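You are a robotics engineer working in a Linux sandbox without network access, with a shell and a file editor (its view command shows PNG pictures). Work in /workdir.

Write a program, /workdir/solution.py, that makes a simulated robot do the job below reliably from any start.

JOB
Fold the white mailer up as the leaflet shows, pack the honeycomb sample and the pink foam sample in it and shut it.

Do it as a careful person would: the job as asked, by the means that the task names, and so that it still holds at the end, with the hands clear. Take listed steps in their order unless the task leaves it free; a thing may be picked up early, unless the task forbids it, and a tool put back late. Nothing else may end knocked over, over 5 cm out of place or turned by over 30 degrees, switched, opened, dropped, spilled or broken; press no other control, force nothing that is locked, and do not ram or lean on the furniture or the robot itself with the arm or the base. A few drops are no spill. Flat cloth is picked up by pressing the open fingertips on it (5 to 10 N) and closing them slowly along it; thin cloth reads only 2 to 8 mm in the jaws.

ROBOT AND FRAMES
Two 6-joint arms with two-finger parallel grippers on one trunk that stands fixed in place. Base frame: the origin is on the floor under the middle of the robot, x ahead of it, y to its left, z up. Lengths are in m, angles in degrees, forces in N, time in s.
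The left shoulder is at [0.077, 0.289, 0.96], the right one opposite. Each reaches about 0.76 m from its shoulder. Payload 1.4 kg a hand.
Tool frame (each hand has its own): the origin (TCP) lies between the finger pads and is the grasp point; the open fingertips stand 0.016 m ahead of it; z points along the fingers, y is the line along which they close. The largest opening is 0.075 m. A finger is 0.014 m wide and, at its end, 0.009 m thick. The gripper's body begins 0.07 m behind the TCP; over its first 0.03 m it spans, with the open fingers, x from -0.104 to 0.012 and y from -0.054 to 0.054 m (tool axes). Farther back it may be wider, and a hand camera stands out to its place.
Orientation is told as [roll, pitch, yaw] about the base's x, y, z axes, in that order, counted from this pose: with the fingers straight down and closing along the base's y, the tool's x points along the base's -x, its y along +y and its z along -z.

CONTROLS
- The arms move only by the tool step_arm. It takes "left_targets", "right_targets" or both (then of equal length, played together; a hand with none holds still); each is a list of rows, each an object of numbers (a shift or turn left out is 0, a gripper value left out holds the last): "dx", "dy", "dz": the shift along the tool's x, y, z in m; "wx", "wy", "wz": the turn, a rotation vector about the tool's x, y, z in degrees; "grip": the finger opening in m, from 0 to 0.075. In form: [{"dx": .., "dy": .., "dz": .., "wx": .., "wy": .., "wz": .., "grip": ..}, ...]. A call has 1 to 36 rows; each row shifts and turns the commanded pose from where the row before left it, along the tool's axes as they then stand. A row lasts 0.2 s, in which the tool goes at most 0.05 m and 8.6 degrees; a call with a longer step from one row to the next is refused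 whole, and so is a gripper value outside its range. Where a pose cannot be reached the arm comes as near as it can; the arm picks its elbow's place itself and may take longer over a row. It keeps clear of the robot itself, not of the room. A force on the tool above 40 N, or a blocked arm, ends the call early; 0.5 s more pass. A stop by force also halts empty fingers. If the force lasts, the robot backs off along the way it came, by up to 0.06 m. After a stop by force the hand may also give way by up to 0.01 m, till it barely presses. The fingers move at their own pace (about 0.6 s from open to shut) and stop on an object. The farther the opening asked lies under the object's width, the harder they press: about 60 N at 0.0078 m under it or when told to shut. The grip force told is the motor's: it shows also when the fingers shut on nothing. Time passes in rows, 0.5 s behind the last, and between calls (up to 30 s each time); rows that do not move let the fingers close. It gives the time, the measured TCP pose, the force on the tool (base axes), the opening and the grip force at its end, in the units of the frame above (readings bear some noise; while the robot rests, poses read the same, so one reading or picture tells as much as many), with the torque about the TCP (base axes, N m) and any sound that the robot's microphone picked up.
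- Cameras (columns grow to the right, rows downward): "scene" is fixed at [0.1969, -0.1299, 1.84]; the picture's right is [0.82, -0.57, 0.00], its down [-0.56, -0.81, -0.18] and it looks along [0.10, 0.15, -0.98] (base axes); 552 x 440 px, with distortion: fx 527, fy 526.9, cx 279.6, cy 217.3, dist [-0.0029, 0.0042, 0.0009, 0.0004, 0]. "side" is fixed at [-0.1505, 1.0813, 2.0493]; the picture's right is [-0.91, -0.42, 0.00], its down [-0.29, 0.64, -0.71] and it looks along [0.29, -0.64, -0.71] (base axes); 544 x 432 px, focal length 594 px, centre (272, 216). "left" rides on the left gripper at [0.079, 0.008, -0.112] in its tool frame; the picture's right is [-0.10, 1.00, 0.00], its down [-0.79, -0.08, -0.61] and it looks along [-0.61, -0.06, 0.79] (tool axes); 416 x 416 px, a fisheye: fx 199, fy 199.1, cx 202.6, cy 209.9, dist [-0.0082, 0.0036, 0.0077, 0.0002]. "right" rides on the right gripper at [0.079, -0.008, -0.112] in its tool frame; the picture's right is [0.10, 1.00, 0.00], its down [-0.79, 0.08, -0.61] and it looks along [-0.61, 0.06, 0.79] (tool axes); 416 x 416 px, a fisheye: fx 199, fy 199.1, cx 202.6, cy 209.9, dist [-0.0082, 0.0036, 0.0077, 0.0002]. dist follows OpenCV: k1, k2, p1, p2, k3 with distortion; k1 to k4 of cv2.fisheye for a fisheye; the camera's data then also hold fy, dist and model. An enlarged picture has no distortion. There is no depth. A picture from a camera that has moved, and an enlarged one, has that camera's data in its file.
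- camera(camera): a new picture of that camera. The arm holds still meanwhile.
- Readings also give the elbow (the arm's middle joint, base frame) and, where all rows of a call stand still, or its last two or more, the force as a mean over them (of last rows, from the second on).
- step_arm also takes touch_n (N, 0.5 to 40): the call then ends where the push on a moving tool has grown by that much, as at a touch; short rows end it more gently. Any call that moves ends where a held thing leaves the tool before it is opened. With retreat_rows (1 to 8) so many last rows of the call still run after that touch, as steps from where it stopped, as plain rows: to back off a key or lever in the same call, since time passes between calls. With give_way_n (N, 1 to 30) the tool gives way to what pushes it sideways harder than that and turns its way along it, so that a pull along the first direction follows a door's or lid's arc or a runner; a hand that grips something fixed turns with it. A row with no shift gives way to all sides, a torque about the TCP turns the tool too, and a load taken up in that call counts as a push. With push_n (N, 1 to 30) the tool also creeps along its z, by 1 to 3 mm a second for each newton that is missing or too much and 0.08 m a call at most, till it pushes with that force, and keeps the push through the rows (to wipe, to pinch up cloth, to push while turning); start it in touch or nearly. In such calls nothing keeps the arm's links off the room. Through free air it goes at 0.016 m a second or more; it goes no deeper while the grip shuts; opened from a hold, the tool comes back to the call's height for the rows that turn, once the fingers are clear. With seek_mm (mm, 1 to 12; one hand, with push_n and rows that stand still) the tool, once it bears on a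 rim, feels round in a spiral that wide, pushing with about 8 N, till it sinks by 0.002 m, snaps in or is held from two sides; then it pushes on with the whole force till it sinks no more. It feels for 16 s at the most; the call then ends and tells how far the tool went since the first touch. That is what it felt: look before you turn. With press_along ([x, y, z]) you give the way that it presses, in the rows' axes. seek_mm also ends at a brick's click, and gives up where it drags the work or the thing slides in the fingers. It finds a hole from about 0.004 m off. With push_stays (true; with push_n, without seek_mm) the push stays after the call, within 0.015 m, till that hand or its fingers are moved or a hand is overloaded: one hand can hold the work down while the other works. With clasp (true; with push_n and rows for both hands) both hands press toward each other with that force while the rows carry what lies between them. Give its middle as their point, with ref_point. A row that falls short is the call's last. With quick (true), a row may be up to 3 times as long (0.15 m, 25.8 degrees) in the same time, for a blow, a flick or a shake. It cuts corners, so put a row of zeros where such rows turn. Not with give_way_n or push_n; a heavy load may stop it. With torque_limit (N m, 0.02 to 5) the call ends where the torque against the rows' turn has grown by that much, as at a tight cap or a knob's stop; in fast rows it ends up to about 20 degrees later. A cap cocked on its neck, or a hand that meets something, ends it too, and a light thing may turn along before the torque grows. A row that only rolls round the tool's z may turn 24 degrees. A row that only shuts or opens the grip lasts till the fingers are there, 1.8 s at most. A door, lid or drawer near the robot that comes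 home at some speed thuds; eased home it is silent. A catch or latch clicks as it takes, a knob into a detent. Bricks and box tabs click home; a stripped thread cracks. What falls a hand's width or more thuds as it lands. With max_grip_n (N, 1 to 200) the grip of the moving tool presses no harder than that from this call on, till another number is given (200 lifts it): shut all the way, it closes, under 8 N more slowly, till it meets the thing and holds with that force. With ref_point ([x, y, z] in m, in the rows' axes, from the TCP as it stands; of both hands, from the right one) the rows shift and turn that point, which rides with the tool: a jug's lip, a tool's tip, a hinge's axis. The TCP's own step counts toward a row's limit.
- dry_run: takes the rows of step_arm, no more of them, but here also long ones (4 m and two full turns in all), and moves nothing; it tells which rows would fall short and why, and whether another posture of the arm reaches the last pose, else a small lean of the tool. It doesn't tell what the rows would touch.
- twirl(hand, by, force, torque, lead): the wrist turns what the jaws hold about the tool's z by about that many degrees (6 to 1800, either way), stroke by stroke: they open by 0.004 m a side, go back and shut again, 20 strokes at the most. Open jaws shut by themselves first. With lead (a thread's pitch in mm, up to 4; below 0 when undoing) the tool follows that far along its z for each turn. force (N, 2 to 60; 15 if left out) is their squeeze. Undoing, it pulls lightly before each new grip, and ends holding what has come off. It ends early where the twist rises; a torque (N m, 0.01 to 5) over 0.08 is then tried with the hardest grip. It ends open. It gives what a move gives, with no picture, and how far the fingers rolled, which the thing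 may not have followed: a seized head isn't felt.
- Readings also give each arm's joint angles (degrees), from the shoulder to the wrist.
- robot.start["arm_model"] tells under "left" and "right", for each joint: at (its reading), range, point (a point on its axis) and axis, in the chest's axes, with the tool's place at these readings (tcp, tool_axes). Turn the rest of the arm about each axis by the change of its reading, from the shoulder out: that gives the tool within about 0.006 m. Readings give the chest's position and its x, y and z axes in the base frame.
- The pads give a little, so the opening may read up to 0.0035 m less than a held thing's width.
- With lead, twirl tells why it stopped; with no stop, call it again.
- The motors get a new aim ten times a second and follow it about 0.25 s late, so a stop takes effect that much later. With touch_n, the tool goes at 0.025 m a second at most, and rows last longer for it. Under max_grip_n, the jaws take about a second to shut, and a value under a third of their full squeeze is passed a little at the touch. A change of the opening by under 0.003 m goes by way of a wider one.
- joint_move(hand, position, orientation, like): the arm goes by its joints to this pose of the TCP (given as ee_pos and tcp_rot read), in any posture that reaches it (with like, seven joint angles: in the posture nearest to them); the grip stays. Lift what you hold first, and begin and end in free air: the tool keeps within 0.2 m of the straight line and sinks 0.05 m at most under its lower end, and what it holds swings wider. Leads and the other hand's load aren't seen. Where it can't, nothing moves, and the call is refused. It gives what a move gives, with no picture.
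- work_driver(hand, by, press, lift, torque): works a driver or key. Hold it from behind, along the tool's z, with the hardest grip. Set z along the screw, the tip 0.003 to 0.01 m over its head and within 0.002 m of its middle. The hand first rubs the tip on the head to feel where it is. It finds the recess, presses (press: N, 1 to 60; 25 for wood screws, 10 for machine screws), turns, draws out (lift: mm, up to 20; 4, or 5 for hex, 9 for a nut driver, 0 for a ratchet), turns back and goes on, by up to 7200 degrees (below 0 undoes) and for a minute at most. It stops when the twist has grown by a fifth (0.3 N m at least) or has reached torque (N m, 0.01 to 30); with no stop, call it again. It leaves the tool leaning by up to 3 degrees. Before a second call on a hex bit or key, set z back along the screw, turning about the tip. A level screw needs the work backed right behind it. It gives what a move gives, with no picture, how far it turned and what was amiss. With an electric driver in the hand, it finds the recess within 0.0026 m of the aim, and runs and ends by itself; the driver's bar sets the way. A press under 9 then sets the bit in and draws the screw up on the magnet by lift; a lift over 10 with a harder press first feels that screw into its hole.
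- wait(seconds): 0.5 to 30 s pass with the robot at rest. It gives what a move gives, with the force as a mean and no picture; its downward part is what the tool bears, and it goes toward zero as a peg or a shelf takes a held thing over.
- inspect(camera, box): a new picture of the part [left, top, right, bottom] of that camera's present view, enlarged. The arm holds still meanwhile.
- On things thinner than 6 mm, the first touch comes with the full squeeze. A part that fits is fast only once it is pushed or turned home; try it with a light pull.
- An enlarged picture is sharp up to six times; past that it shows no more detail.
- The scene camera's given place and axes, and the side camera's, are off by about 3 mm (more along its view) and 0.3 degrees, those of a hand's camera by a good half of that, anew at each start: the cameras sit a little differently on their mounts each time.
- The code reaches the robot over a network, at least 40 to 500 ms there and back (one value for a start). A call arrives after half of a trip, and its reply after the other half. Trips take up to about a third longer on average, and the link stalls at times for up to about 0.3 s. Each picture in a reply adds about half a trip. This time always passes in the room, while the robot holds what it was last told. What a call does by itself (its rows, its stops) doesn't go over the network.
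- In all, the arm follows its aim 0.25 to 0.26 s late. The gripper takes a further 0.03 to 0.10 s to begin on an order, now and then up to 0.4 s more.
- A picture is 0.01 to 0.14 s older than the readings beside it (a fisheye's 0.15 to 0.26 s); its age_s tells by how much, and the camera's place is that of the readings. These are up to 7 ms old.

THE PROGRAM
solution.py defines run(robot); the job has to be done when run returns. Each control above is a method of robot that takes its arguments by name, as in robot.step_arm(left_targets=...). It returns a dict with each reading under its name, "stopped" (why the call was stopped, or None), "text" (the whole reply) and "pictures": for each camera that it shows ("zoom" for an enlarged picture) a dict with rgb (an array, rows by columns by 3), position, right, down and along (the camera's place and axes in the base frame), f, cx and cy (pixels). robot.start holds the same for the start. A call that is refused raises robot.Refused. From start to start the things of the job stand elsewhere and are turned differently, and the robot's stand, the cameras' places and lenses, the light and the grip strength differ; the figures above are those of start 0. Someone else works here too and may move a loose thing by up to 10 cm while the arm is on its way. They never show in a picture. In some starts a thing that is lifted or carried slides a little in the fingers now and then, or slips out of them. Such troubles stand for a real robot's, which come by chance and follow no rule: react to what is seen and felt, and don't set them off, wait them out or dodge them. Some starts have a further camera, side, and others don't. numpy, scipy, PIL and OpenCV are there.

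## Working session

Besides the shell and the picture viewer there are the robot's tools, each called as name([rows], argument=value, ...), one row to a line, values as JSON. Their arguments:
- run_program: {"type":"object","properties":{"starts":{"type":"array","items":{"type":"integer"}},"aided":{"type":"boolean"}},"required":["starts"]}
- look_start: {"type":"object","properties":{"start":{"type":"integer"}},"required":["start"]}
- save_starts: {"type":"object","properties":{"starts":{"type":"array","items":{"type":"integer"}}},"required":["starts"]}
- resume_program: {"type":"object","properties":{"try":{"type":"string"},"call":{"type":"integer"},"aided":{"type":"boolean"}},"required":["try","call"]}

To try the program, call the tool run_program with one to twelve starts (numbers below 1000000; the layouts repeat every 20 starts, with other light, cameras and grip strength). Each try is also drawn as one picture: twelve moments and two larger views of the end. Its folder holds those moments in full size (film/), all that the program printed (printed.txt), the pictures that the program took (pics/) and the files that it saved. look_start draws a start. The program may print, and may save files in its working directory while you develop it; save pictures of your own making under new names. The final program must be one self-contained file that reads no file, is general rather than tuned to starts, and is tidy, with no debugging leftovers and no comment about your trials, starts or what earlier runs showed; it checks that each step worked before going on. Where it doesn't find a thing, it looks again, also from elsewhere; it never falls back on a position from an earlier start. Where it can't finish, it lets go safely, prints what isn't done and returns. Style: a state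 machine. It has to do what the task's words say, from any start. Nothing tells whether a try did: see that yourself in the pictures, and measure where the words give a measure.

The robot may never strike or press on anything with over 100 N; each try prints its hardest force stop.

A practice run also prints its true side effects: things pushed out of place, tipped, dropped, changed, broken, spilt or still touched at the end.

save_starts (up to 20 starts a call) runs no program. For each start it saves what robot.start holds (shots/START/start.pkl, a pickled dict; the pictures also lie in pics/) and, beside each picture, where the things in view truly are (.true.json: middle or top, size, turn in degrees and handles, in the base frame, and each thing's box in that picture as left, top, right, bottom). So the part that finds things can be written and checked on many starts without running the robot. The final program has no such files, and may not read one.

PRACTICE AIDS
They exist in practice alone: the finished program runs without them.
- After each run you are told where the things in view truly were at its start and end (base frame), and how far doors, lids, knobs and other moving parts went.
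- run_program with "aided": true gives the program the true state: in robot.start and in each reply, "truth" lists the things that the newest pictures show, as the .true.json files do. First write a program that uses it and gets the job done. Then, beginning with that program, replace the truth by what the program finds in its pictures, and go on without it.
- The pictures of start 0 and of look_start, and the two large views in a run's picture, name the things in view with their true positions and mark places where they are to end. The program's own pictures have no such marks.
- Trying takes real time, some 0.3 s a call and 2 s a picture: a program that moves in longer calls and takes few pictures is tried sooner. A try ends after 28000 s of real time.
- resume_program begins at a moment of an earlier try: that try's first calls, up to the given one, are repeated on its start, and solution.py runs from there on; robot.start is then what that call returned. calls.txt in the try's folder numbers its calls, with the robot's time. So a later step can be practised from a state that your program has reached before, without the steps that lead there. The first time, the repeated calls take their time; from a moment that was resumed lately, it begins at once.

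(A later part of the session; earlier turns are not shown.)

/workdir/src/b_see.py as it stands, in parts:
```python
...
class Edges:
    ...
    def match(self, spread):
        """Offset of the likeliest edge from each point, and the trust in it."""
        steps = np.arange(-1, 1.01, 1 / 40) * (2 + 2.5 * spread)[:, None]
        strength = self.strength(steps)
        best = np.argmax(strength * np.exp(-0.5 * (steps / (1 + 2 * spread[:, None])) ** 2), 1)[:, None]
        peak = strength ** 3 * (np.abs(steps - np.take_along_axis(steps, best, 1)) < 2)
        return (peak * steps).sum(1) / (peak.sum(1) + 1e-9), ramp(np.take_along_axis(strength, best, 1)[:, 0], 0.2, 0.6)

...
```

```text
truly, parts that move: white mailer left outer wall turns from 90 (shut) to 0 (open) degrees: -0 at the start, -0.1 to 90.3 on the way, 51.9 at the end; white mailer left front ear turns from 90 (shut) to 0 (open) degrees: -0 at the start, -21.7 to 145.2 on the way, 86.7 at the end; white mailer left wall top turns from 90 (shut) to 0 (open) degrees: -0 at the start, -0 to 99.2 on the way, 58.5 at the end; white mailer front wall turns from 90 (shut) to 0 (open) degrees: 0 at the start, 0 to 145.8 on the way, 87.1 at the end; white mailer left back ear turns from 90 (shut) to 0 (open) degrees: 0 at the start, -1.2 to 150 on the way, 88.7 at the end; white mailer left inner wall turns from 90 (shut) to 0 (open) degrees: -0 at the start, -1.3 to 114.1 on the way, 55.2 at the end; white mailer back wall turns from 90 (shut) to 0 (open) degrees: -0 at the start, -0 to 138.2 on the way, 80.7 at the end; white mailer left lid wing turns from 90 (shut) to 0 (open) degrees: 0 at the start, -0.1 to 11.1 on the way, -0.1 at the end
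fold_side right: the front wall is not in the jaws
fold_side right: the front wall is not in the jaws
fold_side right: the front wall is not in the jaws
fold_side right: the front wall is not in the jaws
fold_side right: the front wall is not in the jaws
fold_side right: the front wall is not in the jaws
END fold_side right {'fold_side left': 4, 'fold_side right': 7}

start 16: the program ran to its end; ended at 1804 s after 865 calls; force stops 0; side effects: none; picture: runs/067_start16/film.png
truly, at the start (base frame, m): white mailer middle [0.399, 0.235, 0.741], turned -107.0 degrees; honeycomb sample middle [0.455, -0.013, 0.749], turned 161.0 degrees; white mailer inside top [0.403, 0.234, 0.743], turned -107.0 degrees; pink foam sample middle [0.483, -0.175, 0.748], turned 93.0 degrees; white mailer front wall middle [0.322, 0.259, 0.741], turned to 0.0 degrees (shut 90.0, open 0.0); white mailer right front ear middle [0.289, 0.146, 0.741], turned to -0.0 degrees (shut 90.0, open 0.0); white mailer right outer wall middle [0.363, 0.113, 0.741], turned to -0.0 degrees (shut 90.0, open 0.0); white mailer left front ear middle [0.357, 0.371, 0.741], turned to -0.0 degrees (shut 90.0, open 0.0); white mailer back wall middle [0.477, 0.212, 0.741], turned to -0.0 degrees (shut 90.0, open 0.0); white mailer right wall top middle [0.353, 0.081, 0.741], turned to -0.0 degrees (shut 90.0, open 0.0); white mailer left outer wall middle [0.436, 0.358, 0.741], turned to -0.0 degrees (shut 90.0, open 0.0); white mailer right back ear middle [0.442, 0.1, 0.741], turned to 0.0 degrees (shut 90.0, open 0.0); white mailer right inner wall middle [0.344, 0.051, 0.741], turned to -0.0 degrees (shut 90.0, open 0.0); white mailer left wall top middle [0.445, 0.39,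 0.741], turned to -0.0 degrees (shut 90.0, open 0.0); white mailer left back ear middle [0.509, 0.325, 0.741], turned to 0.0 degrees (shut 90.0, open 0.0); white mailer left inner wall middle [0.455, 0.42, 0.741], turned to -0.0 degrees (shut 90.0, open 0.0)
truly, at the end (base frame, m): white mailer middle [0.38, 0.175, 0.741], turned -88.0 degrees; honeycomb sample middle [0.384, -0.144, 0.749], turned -90.0 degrees; white mailer inside top [0.384, 0.175, 0.743], turned -88.0 degrees; pink foam sample middle [0.483, -0.175, 0.748], turned 93.0 degrees; white mailer right wall top middle [0.385, 0.041, 0.791], turned to 54.6 degrees (shut 90.0, open 0.0); white mailer left lid wing middle [0.43, 0.285, 0.851], turned to 0.1 degrees (shut 90.0, open 0.0); white mailer right lid wing middle [0.438, 0.068, 0.851], turned to -0.1 degrees (shut 90.0, open 0.0); white mailer right inner wall middle [0.384, 0.071, 0.8], turned to 62.9 degrees (shut 90.0, open 0.0); white mailer left wall top middle [0.377, 0.27, 0.801], turned to 79.6 degrees (shut 90.0, open 0.0); white mailer right outer wall middle [0.385, 0.058, 0.765], turned to 51.9 degrees (shut 90.0, open 0.0); white mailer left outer wall middle [0.377, 0.273, 0.771], turned to 89.6 degrees (shut 90.0, open 0.0); white mailer left inner wall middle [0.377, 0.266, 0.773], turned to 99.6 degrees (shut 90.0, open 0.0); white mailer left front ear middle [0.348, 0.269, 0.77], turned to 89.4 degrees (shut 90.0, open 0.0); white mailer right front ear middle [0.354, 0.078, 0.77], turned to 86.1 degrees (shut 90.0, open 0.0); white mailer left back ear middle [0.406, 0.271, 0.77], turned to 89.4 degrees (shut 90.0, open 0.0); white mailer right back ear middle [0.413, 0.08, 0.77], turned to 85.8 degrees (shut 90.0, open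 0.0)
truly, parts that move: white mailer front wall turns from 90 (shut) to 0 (open) degrees: 0 at the start, 0 to 143 on the way, 89.1 at the end; white mailer right front ear turns from 90 (shut) to 0 (open) degrees: -0 at the start, -13.7 to 144.6 on the way, 86.1 at the end; white mailer right outer wall turns from 90 (shut) to 0 (open) degrees: -0 at the start, -0.1 to 90.1 on the way, 51.9 at the end; white mailer left front ear turns from 90 (shut) to 0 (open) degrees: -0 at the start, -13.7 to 143.2 on the way, 89.4 at the end; white mailer back wall turns from 90 (shut) to 0 (open) degrees: -0 at the start, -0 to 138.3 on the way, 89 at the end; white mailer right wall top turns from 90 (shut) to 0 (open) degrees: -0 at the start, -0 to 98.2 on the way, 54.6 at the end; white mailer left outer wall turns from 90 (shut) to 0 (open) degrees: -0 at the start, -0 to 90.4 on the way, 89.6 at the end; white mailer right back ear turns from 90 (shut) to 0 (open) degrees: 0 at the start, -5.4 to 144 on the way, 85.8 at the end
END fold_side right {'fold_side right': 7}

start 17: the program ran to its end; ended at 1869 s after 704 calls; force stops 0; side effects: none; picture: runs/067_start17/film.png
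truly, at the start (base frame, m): white mailer middle [0.334, 0.203, 0.741], turned -83.0 degrees; honeycomb sample middle [0.384, -0.205, 0.749], turned -142.0 degrees; white mailer inside top [0.338, 0.204, 0.743], turned -83.0 degrees; pink foam sample middle [0.404, -0.075, 0.748], turned 30.0 degrees; white mailer left outer wall middle [0.318, 0.33, 0.741], turned to -0.0 degrees (shut 90.0, open 0.0); white mailer left back ear middle [0.398, 0.33, 0.741], turned to 0.0 degrees (shut 90.0, open 0.0); white mailer left wall top middle [0.314, 0.363, 0.741], turned to -0.0 degrees (shut 90.0, open 0.0); white mailer back wall middle [0.415, 0.214, 0.741], turned to -0.0 degrees (shut 90.0, open 0.0); white mailer left front ear middle [0.241, 0.31, 0.741], turned to -0.0 degrees (shut 90.0, open 0.0); white mailer left inner wall middle [0.31, 0.395, 0.741], turned to -0.0 degrees (shut 90.0, open 0.0); white mailer left lid wing middle [0.48, 0.331, 0.741], turned to 0.0 degrees (shut 90.0, open 0.0); white mailer front wall middle [0.254, 0.193, 0.741], turned to 0.0 degrees (shut 90.0, open 0.0); glue pot middle [0.596, -0.55, 1.009], turned 90.0 degrees; white mailer lid middle [0.494, 0.224, 0.741], turned to -0.0 degrees (shut 90.0, open 0.0); white mailer right back ear middle [0.428, 0.097, 0.741], turned to 0.0 degrees (shut 90.0, open 0.0); white mailer right outer wall middle [0.351, 0.076, 0.741], turned to -0.0 degrees (shut 90.0, open 0.0)
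truly, at the end (base frame, m): white mailer middle [0.374, 0.122, 0.741], turned -86.0 degrees; honeycomb sample middle [0.389, 0.135, 0.752], turned -92.0 degrees; white mailer inside top [0.378, 0.122, 0.743], turned -86.0 degrees; pink foam sample middle [0.378, 0.128, 0.769], turned 94.0 degrees; white mailer right wall top middle [0.38, 0.027, 0.801], turned to 81.2 degrees (shut 90.0, open 0.0); white mailer left wall top middle [0.368, 0.217, 0.801], turned to 80.2 degrees (shut 90.0, open 0.0); white mailer right outer wall middle [0.38, 0.024, 0.771], turned to 89.6 degrees (shut 90.0, open 0.0); white mailer left outer wall middle [0.368, 0.22, 0.771], turned to 89.6 degrees (shut 90.0, open 0.0); white mailer right inner wall middle [0.38, 0.031, 0.773], turned to 98.0 degrees (shut 90.0, open 0.0); white mailer right front ear middle [0.351, 0.025, 0.77], turned to 89.4 degrees (shut 90.0, open 0.0); white mailer right back ear middle [0.409, 0.029, 0.769], turned to 89.5 degrees (shut 90.0, open 0.0); white mailer left front ear middle [0.339, 0.215, 0.77], turned to 89.4 degrees (shut 90.0, open 0.0); white mailer right lid wing middle [0.381, 0.037, 0.777], turned to 95.2 degrees (shut 90.0, open 0.0); white mailer left inner wall middle [0.368, 0.213, 0.773], turned to 99.0 degrees (shut 90.0, open 0.0); white mailer left lid wing middle [0.37, 0.207, 0.777], turned to 94.7 degrees (shut 90.0, open 0.0); white mailer left back ear middle [0.397, 0.219, 0.769], turned to 89.5 degrees (shut 90.0, open 0.0)
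truly, parts that move: white mailer left outer wall turns from 90 (shut) to 0 (open) degrees: -0 at the start, -0 to 90.4 on the way, 89.6 at the end; white mailer left back ear turns from 90 (shut) to 0 (open) degrees: 0 at the start, -1.2 to 138 on the way, 89.5 at the end; white mailer left wall top turns from 90 (shut) to 0 (open) degrees: -0 at the start, -0 to 99.6 on the way, 80.2 at the end; white mailer back wall turns from 90 (shut) to 0 (open) degrees: -0 at the start, -0 to 138.2 on the way, 90.7 at the end; white mailer left front ear turns from 90 (shut) to 0 (open) degrees: -0 at the start, -21.7 to 148.3 on the way, 89.4 at the end; white mailer left inner wall turns from 90 (shut) to 0 (open) degrees: -0 at the start, -0 to 111.3 on the way, 99 at the end; white mailer left lid wing turns from 90 (shut) to 0 (open) degrees: 0 at the start, -0.9 to 158.4 on the way, 94.7 at the end; white mailer front wall turns from 90 (shut) to 0 (open) degrees: 0 at the start, 0 to 145.8 on the way, 89.1 at the end
END None {'fold_side left': 3}
```

```bash
cd /workdir; cat lg; for s in 2 9 12 13 5 7 10 14 15 16 17; do echo "== $s"; grep -E "=====.*fold_side|click|TROUBLE" runs/067_start$s/log.txt | awk '/=====.*fold_side/{printf "\n%s %s %s:",$2,$3,$4} /click/{printf " click@%s",$2} /TROUBLE/{printf " T"}' | sed 's/fold_side //' | tr '\n' '|' | cut -c1-300; echo; done
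```

```text
#!/bin/bash
# lg RUN from to  (drops side-wall angles unless ALL=1)
f=$(ls -d runs/$1 | tail -1)/log.txt
sed -n "/===== .* $2/,/===== .* ${3:-zzz}/p" $f | if [ -z "$ALL" ]; then sed -E 's/ (LBE|RBE|LFE|RFE|LO|RO|LT|RT|LI|RI)=[0-9-]+//g'; else cat; fi | cut -c1-${W:-190}
== 2
|229 left: click@272|285 left:|287 right: click@321|334 right: T

== 9
|284 left:|376 left:|454 left:|532 left:|612 left:|614 right: click@666|679 right: T T T T T T T

== 12
 T|258 left:|351 left: click@366|380 left:|382 right: click@421|435 right:

== 13
|230 left:|323 left:|403 left: click@451|464 left:|466 right:|557 right:|636 right:|715 right:

== 5
|217 left: click@259|272 left:|274 right: click@348|362 right:

== 7
|226 left:|320 left:|398 left: click@413|427 left:|429 right: click@471|484 right:

== 10
|246 left: click@308|321 left:|323 right:|415 right:|492 right:|571 right: T T T T T T T

== 14
|252 left: click@310|323 left:|325 right:|416 right:|493 right:|572 right:|651 right:|730 right:|809 right:

== 15
|218 left:|326 left:|404 left:|482 left:|484 right:|577 right: T|595 right: T|613 right: T|631 right: T|649 right: T|667 right: T

== 16
|241 left: click@284|297 left:|299 right:|391 right:|470 right:|549 right:|628 right:|707 right:|786 right:

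== 17
|240 left:|334 left: click@349|363 left:|365 right: click@395|408 right:
```

```bash
cd /workdir && W=175 ./lg 067_start16 "fold_side right" | head -75
```

```text
===== 299 fold_side right t=701
300 hold_for_sid l[-93 -44 89] e[2 1 -3] r1 f0 g39.9/0 fr=86 ba=90 | [-0.7 -0.9] 0.3
301 hold_for_sid l[-93 -11 30] e[2 0 0] r0 f0 g39.9/0 fr=86 ba=90 | [-0.7 -0.9] 0.2
302 hold_for_sid l[-94 -10 31] e[1 1 1] r0 f0 g8.4/50 fr=86 ba=90 | [1.7 -1.3] -0.2
303 hold_for_sid l[-94 -12 30] e[1 0 0] r0 f8 g8.4/51 fr=86 ba=90 | [1.6 -1.3] -0.3
   search [0.39, 0.184, -85.825] 0.48 hone [  -7.9 -322.9   -4. ] 0.749 0
   track 0.024 0.55
  ERR [ 0.6 -0.1 -0. ]
307 LOOK [390.1 184.8 -86.1] fr=86 ba=88 li=3 LW=2 RW=2
308 meet_edge r[235 -25 15] e[1 -2 -1] r0 f0 g0.0/25 fr=86 ba=90 | [-0.2 -0.7] -0.1
309 meet_edge r[233 -23 5] e[-1 -1 0] r0 f0 g0.0/25 fr=86 ba=90 | [-0.2 -0.7] -0.1
312 meet_edge r[234 -23 -2] e[0 -1 -1] r0 f4 g0.0/25 fr=86 ba=90 | [-0.2 -0.8] -0.2
313 meet_edge r[232 -23 -2] e[0 0 0] r0 f5 g0.0/25 fr=86 ba=90 | [-0.2 -0.8] -0.2
314 meet_edge r[227 -22 -1] e[-3 1 0] r1 f5 g0.0/25 fr=86 ba=90 | [-0.2 -0.8] -0.2
315 meet_edge r[227 -22 -1] e[2 0 0] r0 f5 g0.0/25 fr=86 ba=90 | [-0.2 -0.7] -0.3
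316 lift_by_edge r[102 -23 113] e[0 -1 -8] r1 f3 g0.0/24 fr=86 ba=90 | [-0.4 -0.6] -0.2
317 lift_by_edge r[196 -23 77] e[1 -1 -2] r0 f0 g0.0/25 fr=86 ba=90 | [-0.5 -0.7] -0.3
318 lift_side_fl r[218 -22 85] e[0 0 -2] r0 f0 g0.0/25 fr=86 ba=90 | [-0.4 -0.7] -0.3
   search [0.39, 0.185, -86.467] 0.33 hone [  -8.2 -323.8   -3.4] 0.749 0
   track 0.024 0.46
  ERR [ 1.5  1.4 -0.2]
322 LOOK [390.9 186.6 -86.7] fr=85 ba=90 LW=3
323 roll_inner_w r[116 -10 88] e[2 0 -4] r1 f0 g0.0/24 fr=86 ba=90 | [0.9 -1.6] 0.3
324 roll_inner_w r[90 -11 48] e[-5 0 -4] r2 f4 g42.0/1 fr=86 ba=90 | [1.2 -1.7] 0.3
325 waited fr=86 ba=90 | [1.4 -1.4] 0.1
326 fold_side r[85 -6 29] e[-6 6 5] r2 f2 g34.2/1 fr=86 ba=90 | [1.5 -1.4] 0.1
327 latch r[86 -6 28] e[-9 6 4] r2 f0 g34.1/1 fr=86 ba=90 | [1.4 -1.4] 0.1
330 latch r[92 -7 26] e[-3 5 4] r1 f5 g18.2/15 fr=86 ba=90 | [1.3 -1.5] -0.0
331 latch r[93 -7 26] e[-2 5 6] r1 f9 g17.9/14 fr=86 ba=90 | [1.2 -1.5] -0.0
332 latch r[93 -8 25] e[-2 4 7] r1 f13 g18.0/14 fr=86 ba=90 | [1.2 -1.4] 0.1
333 latch r[93 -8 25] e[-2 4 10] r1 f15 g17.9/14 fr=86 ba=90 | [1.2 -1.4] 0.1
334 latch r[93 -6 27] e[-2 6 8] r1 f3 g17.5/12 fr=86 ba=90 | [1.2 -1.4] 0.1
336 latch r[91 -7 28] e[-4 5 4] r2 f0 g21.9/1 fr=86 ba=90 | [1.1 -1.4] 0.1
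339 latch r[97 -8 28] e[2 4 6] r0 f5 g8.4/33 fr=86 ba=90 | [1.1 -1.4] 0.1
340 latch r[97 -8 27] e[2 4 7] r0 f9 g8.4/33 fr=86 ba=90 | [1.1 -1.2] 0.1
341 latch r[97 -9 26] e[2 3 8] r0 f13 g8.4/32 fr=86 ba=90 | [1.1 -1.2] 0.1
342 latch r[97 -9 26] e[2 3 11] r0 f15 g8.4/32 fr=86 ba=90 | [1.1 -1.2] 0.1
343 latch r[96 -8 28] e[1 4 9] r0 f3 g8.4/33 fr=86 ba=90 | [1.1 -1.2] 0.1
345 latch r[94 -8 31] e[-1 4 7] r0 f0 g21.3/0 fr=86 ba=90 | [1. -1.2] 0.1
347 let_go l[-94 -10 31] e[1 3 1] r1 f0 g39.7/0 fr=86 ba=90 | [0.6 -1. ] -0.0
348 let_go l[-95 -44 90] e[-1 2 -2] r0 f0 g39.7/0 fr=86 ba=90 | [0.4 -1.2] 0.1
349 home l[-229 -11 130] e[1 -1 0] r0 f0 g0.3/39 fr=86 ba=90 | [0.2 -1.1] 0.0
350 pinch_front l[-81 -60 92] e[2 0 -2] r0 f0 g40.1/0 fr=86 ba=90 | [-0.4 -1.1] 0.1
351 pinch_front l[-50 -52 33] e[0 2 2] r0 f0 g40.1/0 fr=86 ba=90 | [-0.6 -1.1] 0.1
352 pinch_front l[-50 -51 33] e[0 1 1] r0 f0 g2.4/50 fr=89 ba=90 | [0.2 -0.2] -0.3
353 fold_side l[-50 -53 31] e[0 -1 -1] r0 f9 g2.4/50 fr=89 ba=90 | [0.6 -1. ] -0.3
354 latch r[95 -8 33] e[0 3 9] r0 f0 g8.7/28 fr=89 ba=90 | [0.6 -1. ] -0.3
357 latch r[95 -9 30] e[0 3 8] r0 f5 g8.6/28 fr=89 ba=90 | [0.1 -0.9] -0.3
358 latch r[96 -8 29] e[1 4 9] r0 f9 g8.7/28 fr=89 ba=90 | [0.1 -0.9] -0.3
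359 latch r[96 -9 28] e[1 3 10] r0 f13 g8.7/28 fr=89 ba=90 | [0.1 -0.9] -0.3
360 latch r[96 -9 28] e[1 3 13] r0 f15 g8.7/28 fr=89 ba=90 | [0.1 -0.9] -0.3
361 latch r[95 -7 30] e[0 5 11] r0 f3 g8.7/28 fr=89 ba=90 | [0.1 -0.9] -0.3
363 latch r[89 -8 32] e[-6 4 8] r1 f0 g21.9/1 fr=89 ba=90 | [0.1 -0.9] -0.3
366 latch r[96 -7 31] e[1 4 9] r0 f5 g8.6/33 fr=89 ba=90 | [-0.4 -0.9] -0.3
367 latch r[96 -8 30] e[1 5 10] r0 f9 g8.6/33 fr=89 ba=90 | [-0.4 -0.9] -0.3
368 latch r[96 -8 30] e[1 4 12] r0 f13 g8.6/33 fr=89 ba=90 | [-0.4 -0.9] -0.3
369 latch r[96 -8 29] e[1 4 14] r0 f15 g8.6/33 fr=89 ba=90 | [-0.4 -0.8] -0.2
370 latch r[95 -7 31] e[0 5 12] r1 f3 g8.6/33 fr=89 ba=90 | [-0.4 -0.8] -0.2
372 latch r[92 -7 33] e[-3 5 9] r1 f0 g21.6/0 fr=89 ba=90 | [-0.4 -0.8] -0.2
375 latch r[95 -8 32] e[0 4 10] r0 f5 g8.3/31 fr=89 ba=90 | [-0.4 -0.8] -0.2
376 latch r[96 -8 31] e[1 4 11] r0 f9 g8.4/32 fr=89 ba=90 | [-0.5 -0.9] -0.1
377 latch r[96 -8 30] e[1 4 12] r0 f13 g8.4/31 fr=89 ba=90 | [-0.5 -0.9] -0.1
378 latch r[96 -8 30] e[1 4 15] r1 f15 g8.4/31 fr=89 ba=90 | [-0.5 -0.9] -0.1
379 latch r[94 -8 32] e[-1 4 13] r1 f3 g8.4/31 fr=89 ba=90 | [-0.5 -0.9] -0.1
381 latch r[89 -7 35] e[-6 5 11] r2 f0 g21.7/0 fr=89 ba=90 | [-0.5 -0.8] -0.2
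382 let_go r[89 -6 36] e[-6 5 12] r2 f0 g39.6/0 fr=89 ba=90 | [-0.5 -0.8] -0.2
383 let_go r[97 -45 87] e[2 0 1] r0 f0 g39.6/0 fr=89 ba=90 | [-0.3 -1.2] -0.4
384 home r[232 -7 130] e[2 3 0] r1 f0 g0.1/38 fr=89 ba=90 | [-0.2 -1.3] -0.5
385 let_go l[-49 -52 32] e[1 0 0] r0 f0 g39.7/0 fr=89 ba=90 | [-0.2 -1.2] -0.4
386 let_go l[-82 -52 93] e[0 1 -1] r0 f0 g39.7/0 fr=89 ba=90 | [-0.1 -1.2] -0.5
387 home l[-229 -9 130] e[1 2 0] r0 f0 g0.1/39 fr=89 ba=90 | [-0.3 -1.2] -0.4
   search [0.388, 0.188, -87.586] 0.5 hone [  -5.9 -327.4   -2.3] 0.749 0
   track 0.024 0.65
  ERR [-0.1 -0.9 -0. ]
391 LOOK [389.5 186.  -87.2] fr=90 ba=89 tu=-2 LW=2 RW=2
```

```bash
cd /workdir && cat > lst.py <<'EOF'
import re,sys,glob
for run in sys.argv[1:]:
  for f in sorted(glob.glob(f'runs/{run}_start*/log.txt')):
    out=[];cur=None;hold=''
    for l in open(f):
        if l.startswith('====='):
            if 'fold_side' in l: out.append('|'); hold=''
        if 'pinch_front' in l and out: hold='F'
        m=re.match(r'(\d+) latch (.)\[(\S+) (\S+) (\S+)\].* f(\d+) g([\d.]+)/(\d+)',l)
        if m:
            n,h,u,v,z,fo,g,F=m.groups()
            if fo=='5': cur=[h+hold,g,F,z,z,'']; out.append(cur)
            elif int(fo)>5 and cur: cur[4]=z
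            elif fo=='3' and cur and 'C' in cur[5] and not cur[5].endswith('!'): cur[5]+='!'
        if 'click' in l:
            if cur and out and out[-1] is cur and not cur[5]: cur[5]='C'
            else: out.append('C0')
    s=' '.join(o if isinstance(o,str) else f'{o[0]}:{o[1]}/{o[2]}({int(o[3])-int(o[4])}){o[5]}' for o in out)
    print(f.split('/')[1][4:],s.replace('| |','|')[:330])
EOF
python lst.py 064; echo; python lst.py 067 | cut -c1-260
```

```text
start0 | l:9.2/12(8)C! | r:8.5/49(20)C! |
start1 | l:8.9/20(3)C! | r:8.4/40(1) r:9.6/7(9)C! |
start11 
start12 | l:9.7/8(10) l:9.6/4(8)C! | r:11.4/20(5) r:9.8/5(15) rF:9.2/6(2)C! |
start13 | C0 l:9.5/9(0) | r:8.9/20(2)C! |
start19 | l:8.3/24(4)C! | r:9.0/19(2) r:9.1/9(2)C! |
start2 | l:8.7/21(3)C! | l:11.6/26(1) l:12.0/24(2) | |
start3 | l:9.4/8(6)C! | r:8.8/36(2) r:9.8/4(17) rF:9.2/7(2)C! |
start4 | l:9.4/10(3)C! | r:8.7/40(3) r:10.5/8(25) | rF:11.1/19(7) rF:11.2/12(6) rF:9.0/8(2)C! |
start6 | l:8.9/21(1)C! | r:9.1/7(1)C! | r:9.6/7(11) r:9.4/4(17) rF:9.4/5(15) rF:9.3/11(2) rF:9.7/6(11) | r:9.3/8(11) r:9.8/4(17) rF:9.6/8(10) rF:9.2/13(2) rF:9.6/6(15) |
start8 | l:8.9/18(2)C! | r:8.8/27(1) r:10.2/6(15) rF:9.4/8(3)C! |
start9 | l:9.4/7(10)C! | r:9.1/8(3)C! |

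start10 | l:19.8/16(2) l:18.6/8(4) lF:8.7/17(2)C! | r:19.4/17(2) r:16.1/7(6) rF:8.4/36(2) rF:8.5/36(2) rF:8.6/36(1) | r:8.2/35(2) r:8.8/27(2) rF:8.4/39(2) rF:8.6/34(1) rF:8.7/28(2) | r:8.5/34(2) r:8.6/32(2) rF:8.8/27(1) rF:8.9/36(2) rF:8.6/36(2) |
start11 
start12 | l:18.8/16(2) l:8.5/35(1) lF:8.5/36(1) lF:8.5/26(2) lF:9.0/34(1) | C0 | r:17.8/16(1) r:9.4/8(1)C! |
start13 | l:19.1/12(4) l:8.4/41(1) lF:8.5/40(2) lF:8.5/37(2) lF:8.4/37(1) | l:8.4/36(1) l:8.3/36(1) lF:8.5/40(0) lF:8.4/36(1) lF:8.4/36(1) | l:8.5/36(1) l:8.2/34(2) lF:8.9/13(2)C! | r:14.1/10(6) r:8.4/35(1) rF:8.5/40(1) rF:8.1/36(2) rF:8.5/40(1) | r:8.5/34(1) 
start14 | l:19.9/16(3) l:9.4/8(2)C! | r:17.3/12(2) r:8.2/36(2) rF:8.7/39(2) rF:8.6/29(2) rF:8.6/36(2) | r:8.5/37(2) r:8.5/35(2) rF:8.1/38(3) rF:8.7/35(2) rF:8.4/35(3) | r:8.5/35(2) r:8.4/35(2) rF:8.6/33(2) rF:8.5/26(2) rF:8.6/29(2) | r:8.4/39(2) r:8.6/39(1) rF
start15 | l:19.6/15(2) l:8.8/34(2) lF:8.5/32(2) lF:8.5/32(2) lF:8.8/35(2) | l:8.5/32(2) l:8.5/35(2) lF:8.5/34(3) lF:8.7/35(2) lF:8.5/32(1) | l:8.5/33(2) l:8.4/34(2) lF:8.5/32(2) lF:8.6/35(2) lF:8.6/35(2) | r:16.6/14(3) r:8.6/32(3) rF:8.6/30(3) rF:8.4/33(2) rF:
start16 | l:19.6/14(2) l:9.2/10(1)C! | r:18.2/15(1) r:8.4/33(2) rF:8.6/28(2) rF:8.6/33(2) rF:8.3/31(2) | r:8.7/33(2) r:8.5/34(1) rF:8.5/33(2) rF:8.6/34(2) rF:8.3/32(1) | r:8.6/32(2) r:8.6/31(2) rF:8.6/30(2) rF:8.6/31(2) rF:8.2/31(1) | r:8.9/32(2) r:8.7/34(3) r
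start17 | l:20.0/13(3) l:8.7/30(2) lF:8.6/26(3) lF:8.7/37(2) lF:8.7/37(2) | C0 | r:8.9/14(2)C! |
start2 | l:19.7/12(3) l:9.2/10(2)C! | r:11.4/9(9)C! |
start5 | l:19.6/16(2) l:9.2/11(2)C! | r:9.1/17(2) r:8.8/34(2) rF:8.5/27(2) rF:8.7/35(2)C! |
start7 | l:15.8/13(5) l:8.5/34(1) lF:8.7/38(1) lF:8.7/36(2) lF:8.6/37(1) | l:8.5/37(1) l:8.6/38(2) lF:8.2/37(2) lF:8.6/35(1) lF:8.7/33(1) | C0 | r:19.1/16(2)C r:9.4/9(0) |
start9 | l:20.0/13(2) l:13.1/6(7) lF:8.5/29(2) lF:8.7/31(1) lF:8.6/38(2) | l:8.6/38(2) l:8.3/41(2) lF:8.6/37(1) lF:8.2/42(1) lF:8.4/30(1) | l:8.3/37(1) l:8.5/30(2) lF:8.3/42(1) lF:8.5/37(2) lF:8.4/36(2) | l:8.6/36(1) l:8.4/28(1) lF:8.2/42(2) lF:8.7/29(2) lF:8.
```

```bash
cd /workdir && for a in "12 347 372" "17 332 352" "7 398 416"; do set -- $a; echo "== $1"; awk -v a=$2 -v b=$3 '{n=($1=="!")?$2:$1} n+0>=a && n+0<=b' runs/067_start$1/log.txt | sed -E 's/ (LBE|RBE|LFE|RFE|RO|RT|RI)=[0-9-]+//g' | cut -c1-150; done
```

```text
== 12
347 home r[231 -13 128] e[1 -3 -2] r1 f0 g0.0/38 fr=90 ba=82 LO=90 LT=78 LI=101 | [-1.7 0.3] -0.4
351 LOOK [390.3 188.7 -86.7] fr=88 ba=82 li=3 LO=87 LT=79 LI=98
354 hold_for_sid r[172 66 142] e[-2 0 0] r0 f0 g55.4/0 fr=90 ba=82 LO=90 LT=78 LI=101 | [-0.9 -0.2] 0.2
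355 hold_for_sid r[70 63 104] e[0 0 -1] r0 f0 g55.4/0 fr=90 ba=82 LO=90 LT=78 LI=101 | [-0.9 -0.1] 0.2
356 hold_for_sid r[69 64 104] e[-1 1 -1] r0 f0 g2.4/54 fr=90 ba=83 LO=90 LT=78 li=3 LI=101 | [-1.5 2.9] -0.3
357 hold_for_sid r[70 54 103] e[0 3 -2] r1 f4 g2.4/55 fr=90 ba=88 LO=90 LT=78 li=2 LI=101 | [-1.2 2.8] -0.3
358 hold_for_sid r[72 54 101] e[2 2 -4] r1 f9 g2.4/55 fr=90 ba=88 LO=90 LT=78 li=2 LI=101 | [-1.1 2.7] -0.3
362 LOOK [392.8 188.2 -87.2] fr=89 ba=88 li=3 LO=89 LT=79 LI=98
363 fold_side l[-96 -47 100] e[-1 -3 -1] r1 f0 g33.9/0 fr=90 ba=88 LO=90 LT=78 li=2 LI=101 | [-1.8 0.4] 0.2
364 fold_side l[-90 -12 23] e[1 0 -1] r0 f2 g33.9/0 fr=89 ba=88 LO=90 LT=78 li=2 LI=101 | [-1.8 0.6] -0.0
365 latch l[-93 -12 23] e[2 0 -1] r0 f0 g33.9/0 fr=89 ba=88 LO=90 LT=78 li=2 LI=101 | [-1.8 0.6] -0.0
   ! 366 ['heard: click']
368 latch l[-96 -12 23] e[-1 0 4] r0 f3 g8.9/38 fr=86 ba=88 LO=90 LT=80 li=2 LI=101 | [-1.8 0.5] -0.1
370 latch l[-94 -10 25] e[1 2 1] r0 f0 g21.7/0 fr=86 ba=88 LO=90 LT=80 li=2 LI=100 | [-1.8 0.5] -0.1
371 let_go l[-94 -10 25] e[0 2 1] r0 f0 g39.9/0 fr=86 ba=88 LO=90 LT=80 li=2 LI=100 | [-1.8 0.5] -0.1
372 let_go l[-95 -43 88] e[0 2 2] r0 f0 g39.9/0 fr=86 ba=88 LO=90 LT=80 li=2 LI=100 | [-1.9 0.5] -0.1
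== 17
334 LOOK [387.2 192.8 -86.2] fr=89 ba=82 li=3 LO=88 LT=80 LI=98
337 hold_for_sid r[173 68 142] e[0 1 0] r0 f0 g55.0/0 LO=90 LT=79 ba=82 LI=100 fr=90 | [-0.9 0.1] 0.1
338 hold_for_sid r[69 63 103] e[-1 -1 -1] r0 f0 g55.0/0 LO=90 LT=79 ba=82 LI=100 fr=90 | [-1.1 0.1] 0.1
339 hold_for_sid r[69 65 105] e[-1 2 1] r0 f0 g2.3/60 LO=90 LT=79 ba=82 LI=100 fr=90 li=3 | [-1.6 3.1] -0.0
340 hold_for_sid r[69 55 104] e[-1 3 -1] r0 f4 g2.3/60 LO=90 LT=79 ba=88 LI=100 fr=90 li=3 | [-1.5 3.1] -0.1
341 hold_for_sid r[70 55 103] e[0 3 -2] r1 f9 g2.3/60 LO=90 LT=79 ba=88 LI=100 fr=90 li=3 | [-1.6 3.1] -0.1
345 LOOK [390.3 193.7 -86.5] fr=89 ba=88 li=3 LO=89 LT=80 LI=98 RW=2
346 fold_side l[-94 -44 101] e[1 -1 -1] r1 f0 g34.0/0 LO=90 LT=79 ba=88 LI=100 fr=90 li=3 | [-0.7 0.2] 0.1
347 fold_side l[-91 -13 23] e[0 -2 -1] r1 f2 g34.0/0 LO=90 LT=79 ba=88 LI=100 fr=90 li=3 | [-0.8 0.1] 0.1
348 latch l[-94 -12 24] e[1 0 0] r0 f0 g34.0/0 LO=90 LT=79 ba=88 LI=100 fr=90 li=3 | [-0.8 0.1] 0.1
   ! 349 ['heard: click']
351 latch l[-95 -12 23] e[0 0 4] r0 f3 g8.7/28 LO=90 LT=80 ba=88 LI=100 fr=88 li=3 | [-0.8 0.1] -0.1
== 7
398 LOOK [389.2 191.9 -86.3] fr=88 ba=82 li=3 LO=88 LT=80 LI=98
401 hold_for_sid r[172 67 141] e[-2 -1 0] r0 f0 g54.8/0 ba=82 LO=90 LT=78 LI=101 fr=90 | [-0.6 0.1] 0.0
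402 hold_for_sid r[71 65 103] e[1 1 -1] r0 f0 g54.8/0 ba=82 LO=90 LT=78 LI=101 fr=90 | [-0.7 0.1] 0.0
403 hold_for_sid r[70 66 105] e[0 2 0] r0 f0 g2.4/54 ba=82 li=2 LO=90 LT=78 LI=101 fr=90 | [-1. 2.] 0.2
404 hold_for_sid r[70 55 104] e[0 4 -1] r0 f4 g2.4/54 ba=88 li=2 LO=90 LT=78 LI=101 fr=90 | [-1.3 2.2] -0.1
405 hold_for_sid r[71 55 102] e[1 4 -3] r1 f9 g2.4/54 ba=88 li=2 LO=90 LT=78 LI=101 fr=89 | [-1.3 2.5] -0.2
409 LOOK [391.4 192.4 -86.7] fr=89 ba=88 li=3 LO=89 LT=80 LI=98
410 fold_side l[-94 -45 101] e[1 -1 -1] r1 f0 g33.9/0 ba=88 li=2 LO=90 LT=78 LI=101 fr=89 | [-1. 0.4] 0.1
411 fold_side l[-90 -13 24] e[1 -1 0] r1 f2 g33.9/0 ba=89 li=2 LO=90 LT=78 LI=101 fr=89 | [-0.9 0.5] 0.1
412 latch l[-93 -10 25] e[2 2 1] r0 f0 g33.9/0 ba=89 li=2 LO=90 LT=78 LI=101 fr=89 | [-0.9 0.5] 0.1
   ! 413 ['heard: click']
415 latch l[-96 -10 24] e[-1 2 5] r0 f3 g8.6/34 ba=89 li=2 LO=90 LT=80 LI=101 fr=88 | [-1. 0.5] 0.1
```

```bash
cd /workdir && W=170 ./lg 067_start9 "fold_tuck" | head -42; ls runs/067_start9 runs/067_start9/film | head -70 | tr '\n' ' '
```

```text
===== 757 fold_tuck t=1636
758 pinch_front l[-83 -51 92] e[0 0 -1] r0 f0 g32.0/0 ba=82 fr=91 | [-0.9 0.2] -0.0
759 pinch_front l[-50 -49 33] e[0 3 1] r0 f0 g32.0/0 ba=82 fr=91 | [-0.8 0.1] -0.1
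760 pinch_front l[-50 -52 33] e[0 3 1] r0 f0 g2.4/59 ba=82 fr=90 ba=5 | [-0.7 -3.2] 0.1
761 hold_front l[-47 -53 33] e[3 1 1] r1 f1 g2.4/59 ba=82 fr=90 ba=5 | [3.9 -5.5] -0.5
764 hold_front l[-49 -55 32] e[1 0 0] r0 f9 g2.4/59 ba=82 fr=90 ba=5 | [2.2 -6. ] -0.5
765 home r[229 -8 130] e[-1 2 0] r0 f0 g0.0/46 ba=82 fr=90 ba=5 | [2.2 -6. ] -0.5
   search [0.372, 0.119, -84.289] 0.31 pink [ 4.1  4.5 -1. ] 0.775 5
   track 0.024 0.35
  ERR [ 4.7  1.6 -0.1] ba=4 fr=-5 ba=-4
769 LOOK [373.9 114.  -85.6] fr=85 ba=86 li=2
770 fold_tuck r[107 63 197] e[-4 0 -8] r1 f0 g48.2/0 ba=82 fr=90 ba=5 | [1. -7.7] -0.4
773 fold_tuck r[67 64 190] e[4 2 0] r1 f0 g48.0/0 ba=82 fr=85 | [0.6 0.6] 0.4
774 fold_tuck r[65 66 191] e[1 4 1] r1 f0 g22.0/1 ba=83 li=3 tu=2 fr=85 | [0.5 0.9] 0.6
776 fold_tuck r[68 42 151] e[4 10 6] r3 f2 g21.9/4 ba=84 li=3 tu=107 RW=-2 fr=85 | [-0.4 2.2] 1.2
777 waited ba=84 li=3 tu=108 RW=-2 fr=85 | [-0.9 2.7] 1.5
   ! 778 ['stopped in row 1 (right hand): the held thing left the tool; the commanded pose is now the measured one']
781 fold_tuck r[67 36 173] e[3 3 0] r1 f0 g21.6/0 ba=84 li=4 tu=64 fr=85 | [-1.1 2.1] 1.4
782 let_go r[66 38 180] e[2 6 7] r2 f0 g39.6/0 ba=84 tu=63 fr=85 | [-1.1 2.2] 1.4
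783 let_go r[124 28 174] e[1 0 -1] r0 f0 g39.7/0 ba=84 tu=63 fr=85 | [-1.1 2.2] 1.4
784 home r[232 -8 129] e[2 2 -1] r0 f0 g0.0/46 ba=84 tu=63 fr=85 | [-1.1 2.1] 1.4
785 let_go l[-50 -53 32] e[1 0 0] r1 f0 g30.5/0 ba=84 tu=63 fr=85 | [-1.1 2.2] 1.3
786 let_go l[-82 -58 94] e[1 2 1] r0 f0 g30.5/0 ba=84 tu=63 fr=85 | [-1.2 2.2] 1.4
787 home l[-231 -10 129] e[-1 0 -1] r0 f0 g0.2/41 ba=84 tu=63 fr=85 | [-1.2 2.1] 1.4
   search [0.377, 0.116, -84.539] 0.59 hone [  6.8   6.6 180.2] 0.752 0
   track 0.024 0.65
  ERR [ 0.3  0.3 -0.1]
791 LOOK [376.2 115.7 -84.3] fr=84 ba=84 li=2 tu=63
===== 791 fold_tuck t=1717
===== 793 fold_wing right t=1724
794 pinch_front l[-82 -60 93] e[0 1 -1] r0 f0 g32.1/0 ba=84 tu=63 fr=85 | [0.3 -0.3] 0.1
795 pinch_front l[-50 -54 33] e[0 1 1] r0 f0 g32.1/0 ba=84 tu=63 fr=85 | [0.4 -0.3] 0.1
796 pinch_front l[-48 -43 35] e[2 8 3] r2 f0 g2.3/59 ba=84 tu=63 fr=86 ba=2 | [3.2 7. ] -0.5
797 hold_front l[-50 -47 31] e[0 4 -1] r1 f9 g2.3/59 ba=84 tu=63 fr=89 | [2.9 4.9] -0.5
798 home r[229 -9 131] e[-1 1 1] r0 f0 g0.0/45 ba=84 tu=63 fr=89 | [2.8 4.8] -0.5
   search [0.382, 0.114, -84.845] 0.46 hone [  6.9   6.  179.5] 0.752 0
   track 0.024 0.4
  ERR [ 0.  -0.1  0.2]
802 LOOK [381.2 113.3 -84.7] fr=89 ba=83 li=3 tu=63
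   ! 803 ['the right forearm leant on something, up to 24 N', 'stopped in row 15 (right hand): the arm was blocked (forearm on something outside); the commande
803 fold_wing r[176 93 109] e[51 -41 4] r9 f0 g63.7/0 ba=84 tu=63 fr=89 | [-0.3 -0.9] -0.3
TROUBLE stopped in row 15 (right hand): the arm was blocked (forearm on something outside); the commanded pose is now the measured one
runs/067_start9: 0_survey.ck 100_place_blank.ck 1029_end.ck 109_place_blank.ck 147_lift_back.ck 172_lift_back.ck 182_tip_blank.ck 205_fold_front.ck 225_fold_back.ck 255_fold_ears_left.ck 282_fold_ears_right.ck 28_make_room_honeycomb.ck 376_fold_side_left.ck 454_fold_side_left.ck 47_make_room_honeycomb.ck 52_make_room_foam.ck 532_fold_side_left.ck 612_fold_side_left.ck 679_fold_side_right.ck 718_check_packed_honeycomb.ck 726_pack_foam.ck 72_make_room_foam.ck 749_check_packed_foam.ck 757_fold_tuck.ck 791_fold_tuck.ck 831_fold_wing_right.ck 864_fold_wing_right.ck 897_fold_wing_right.ck 8_calibrate_rough.ck 930_fold_wing_right.ck 95_make_room_foam.ck 963_fold_wing_right.ck 996_fold_wing_right.ck calls.txt film film.png log.txt look0109.pkl look0153.pkl look0172.pkl look0182.pkl look0205.pkl look0213.pkl look0225.pkl look0239.pkl look0255.pkl look0266.pkl look0282.pkl look0293.pkl look0307.pkl look0376.pkl look0387.pkl look0454.pkl look0465.pkl look0532.pkl look0543.pkl look0612.pkl look0625.pkl look0632.pkl look0640.pkl look0655.pkl look0679.pkl look0693.pkl look0700.pkl look0726.pkl look0757.pkl look0769.pkl look0791.pkl look0802.pkl 
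```

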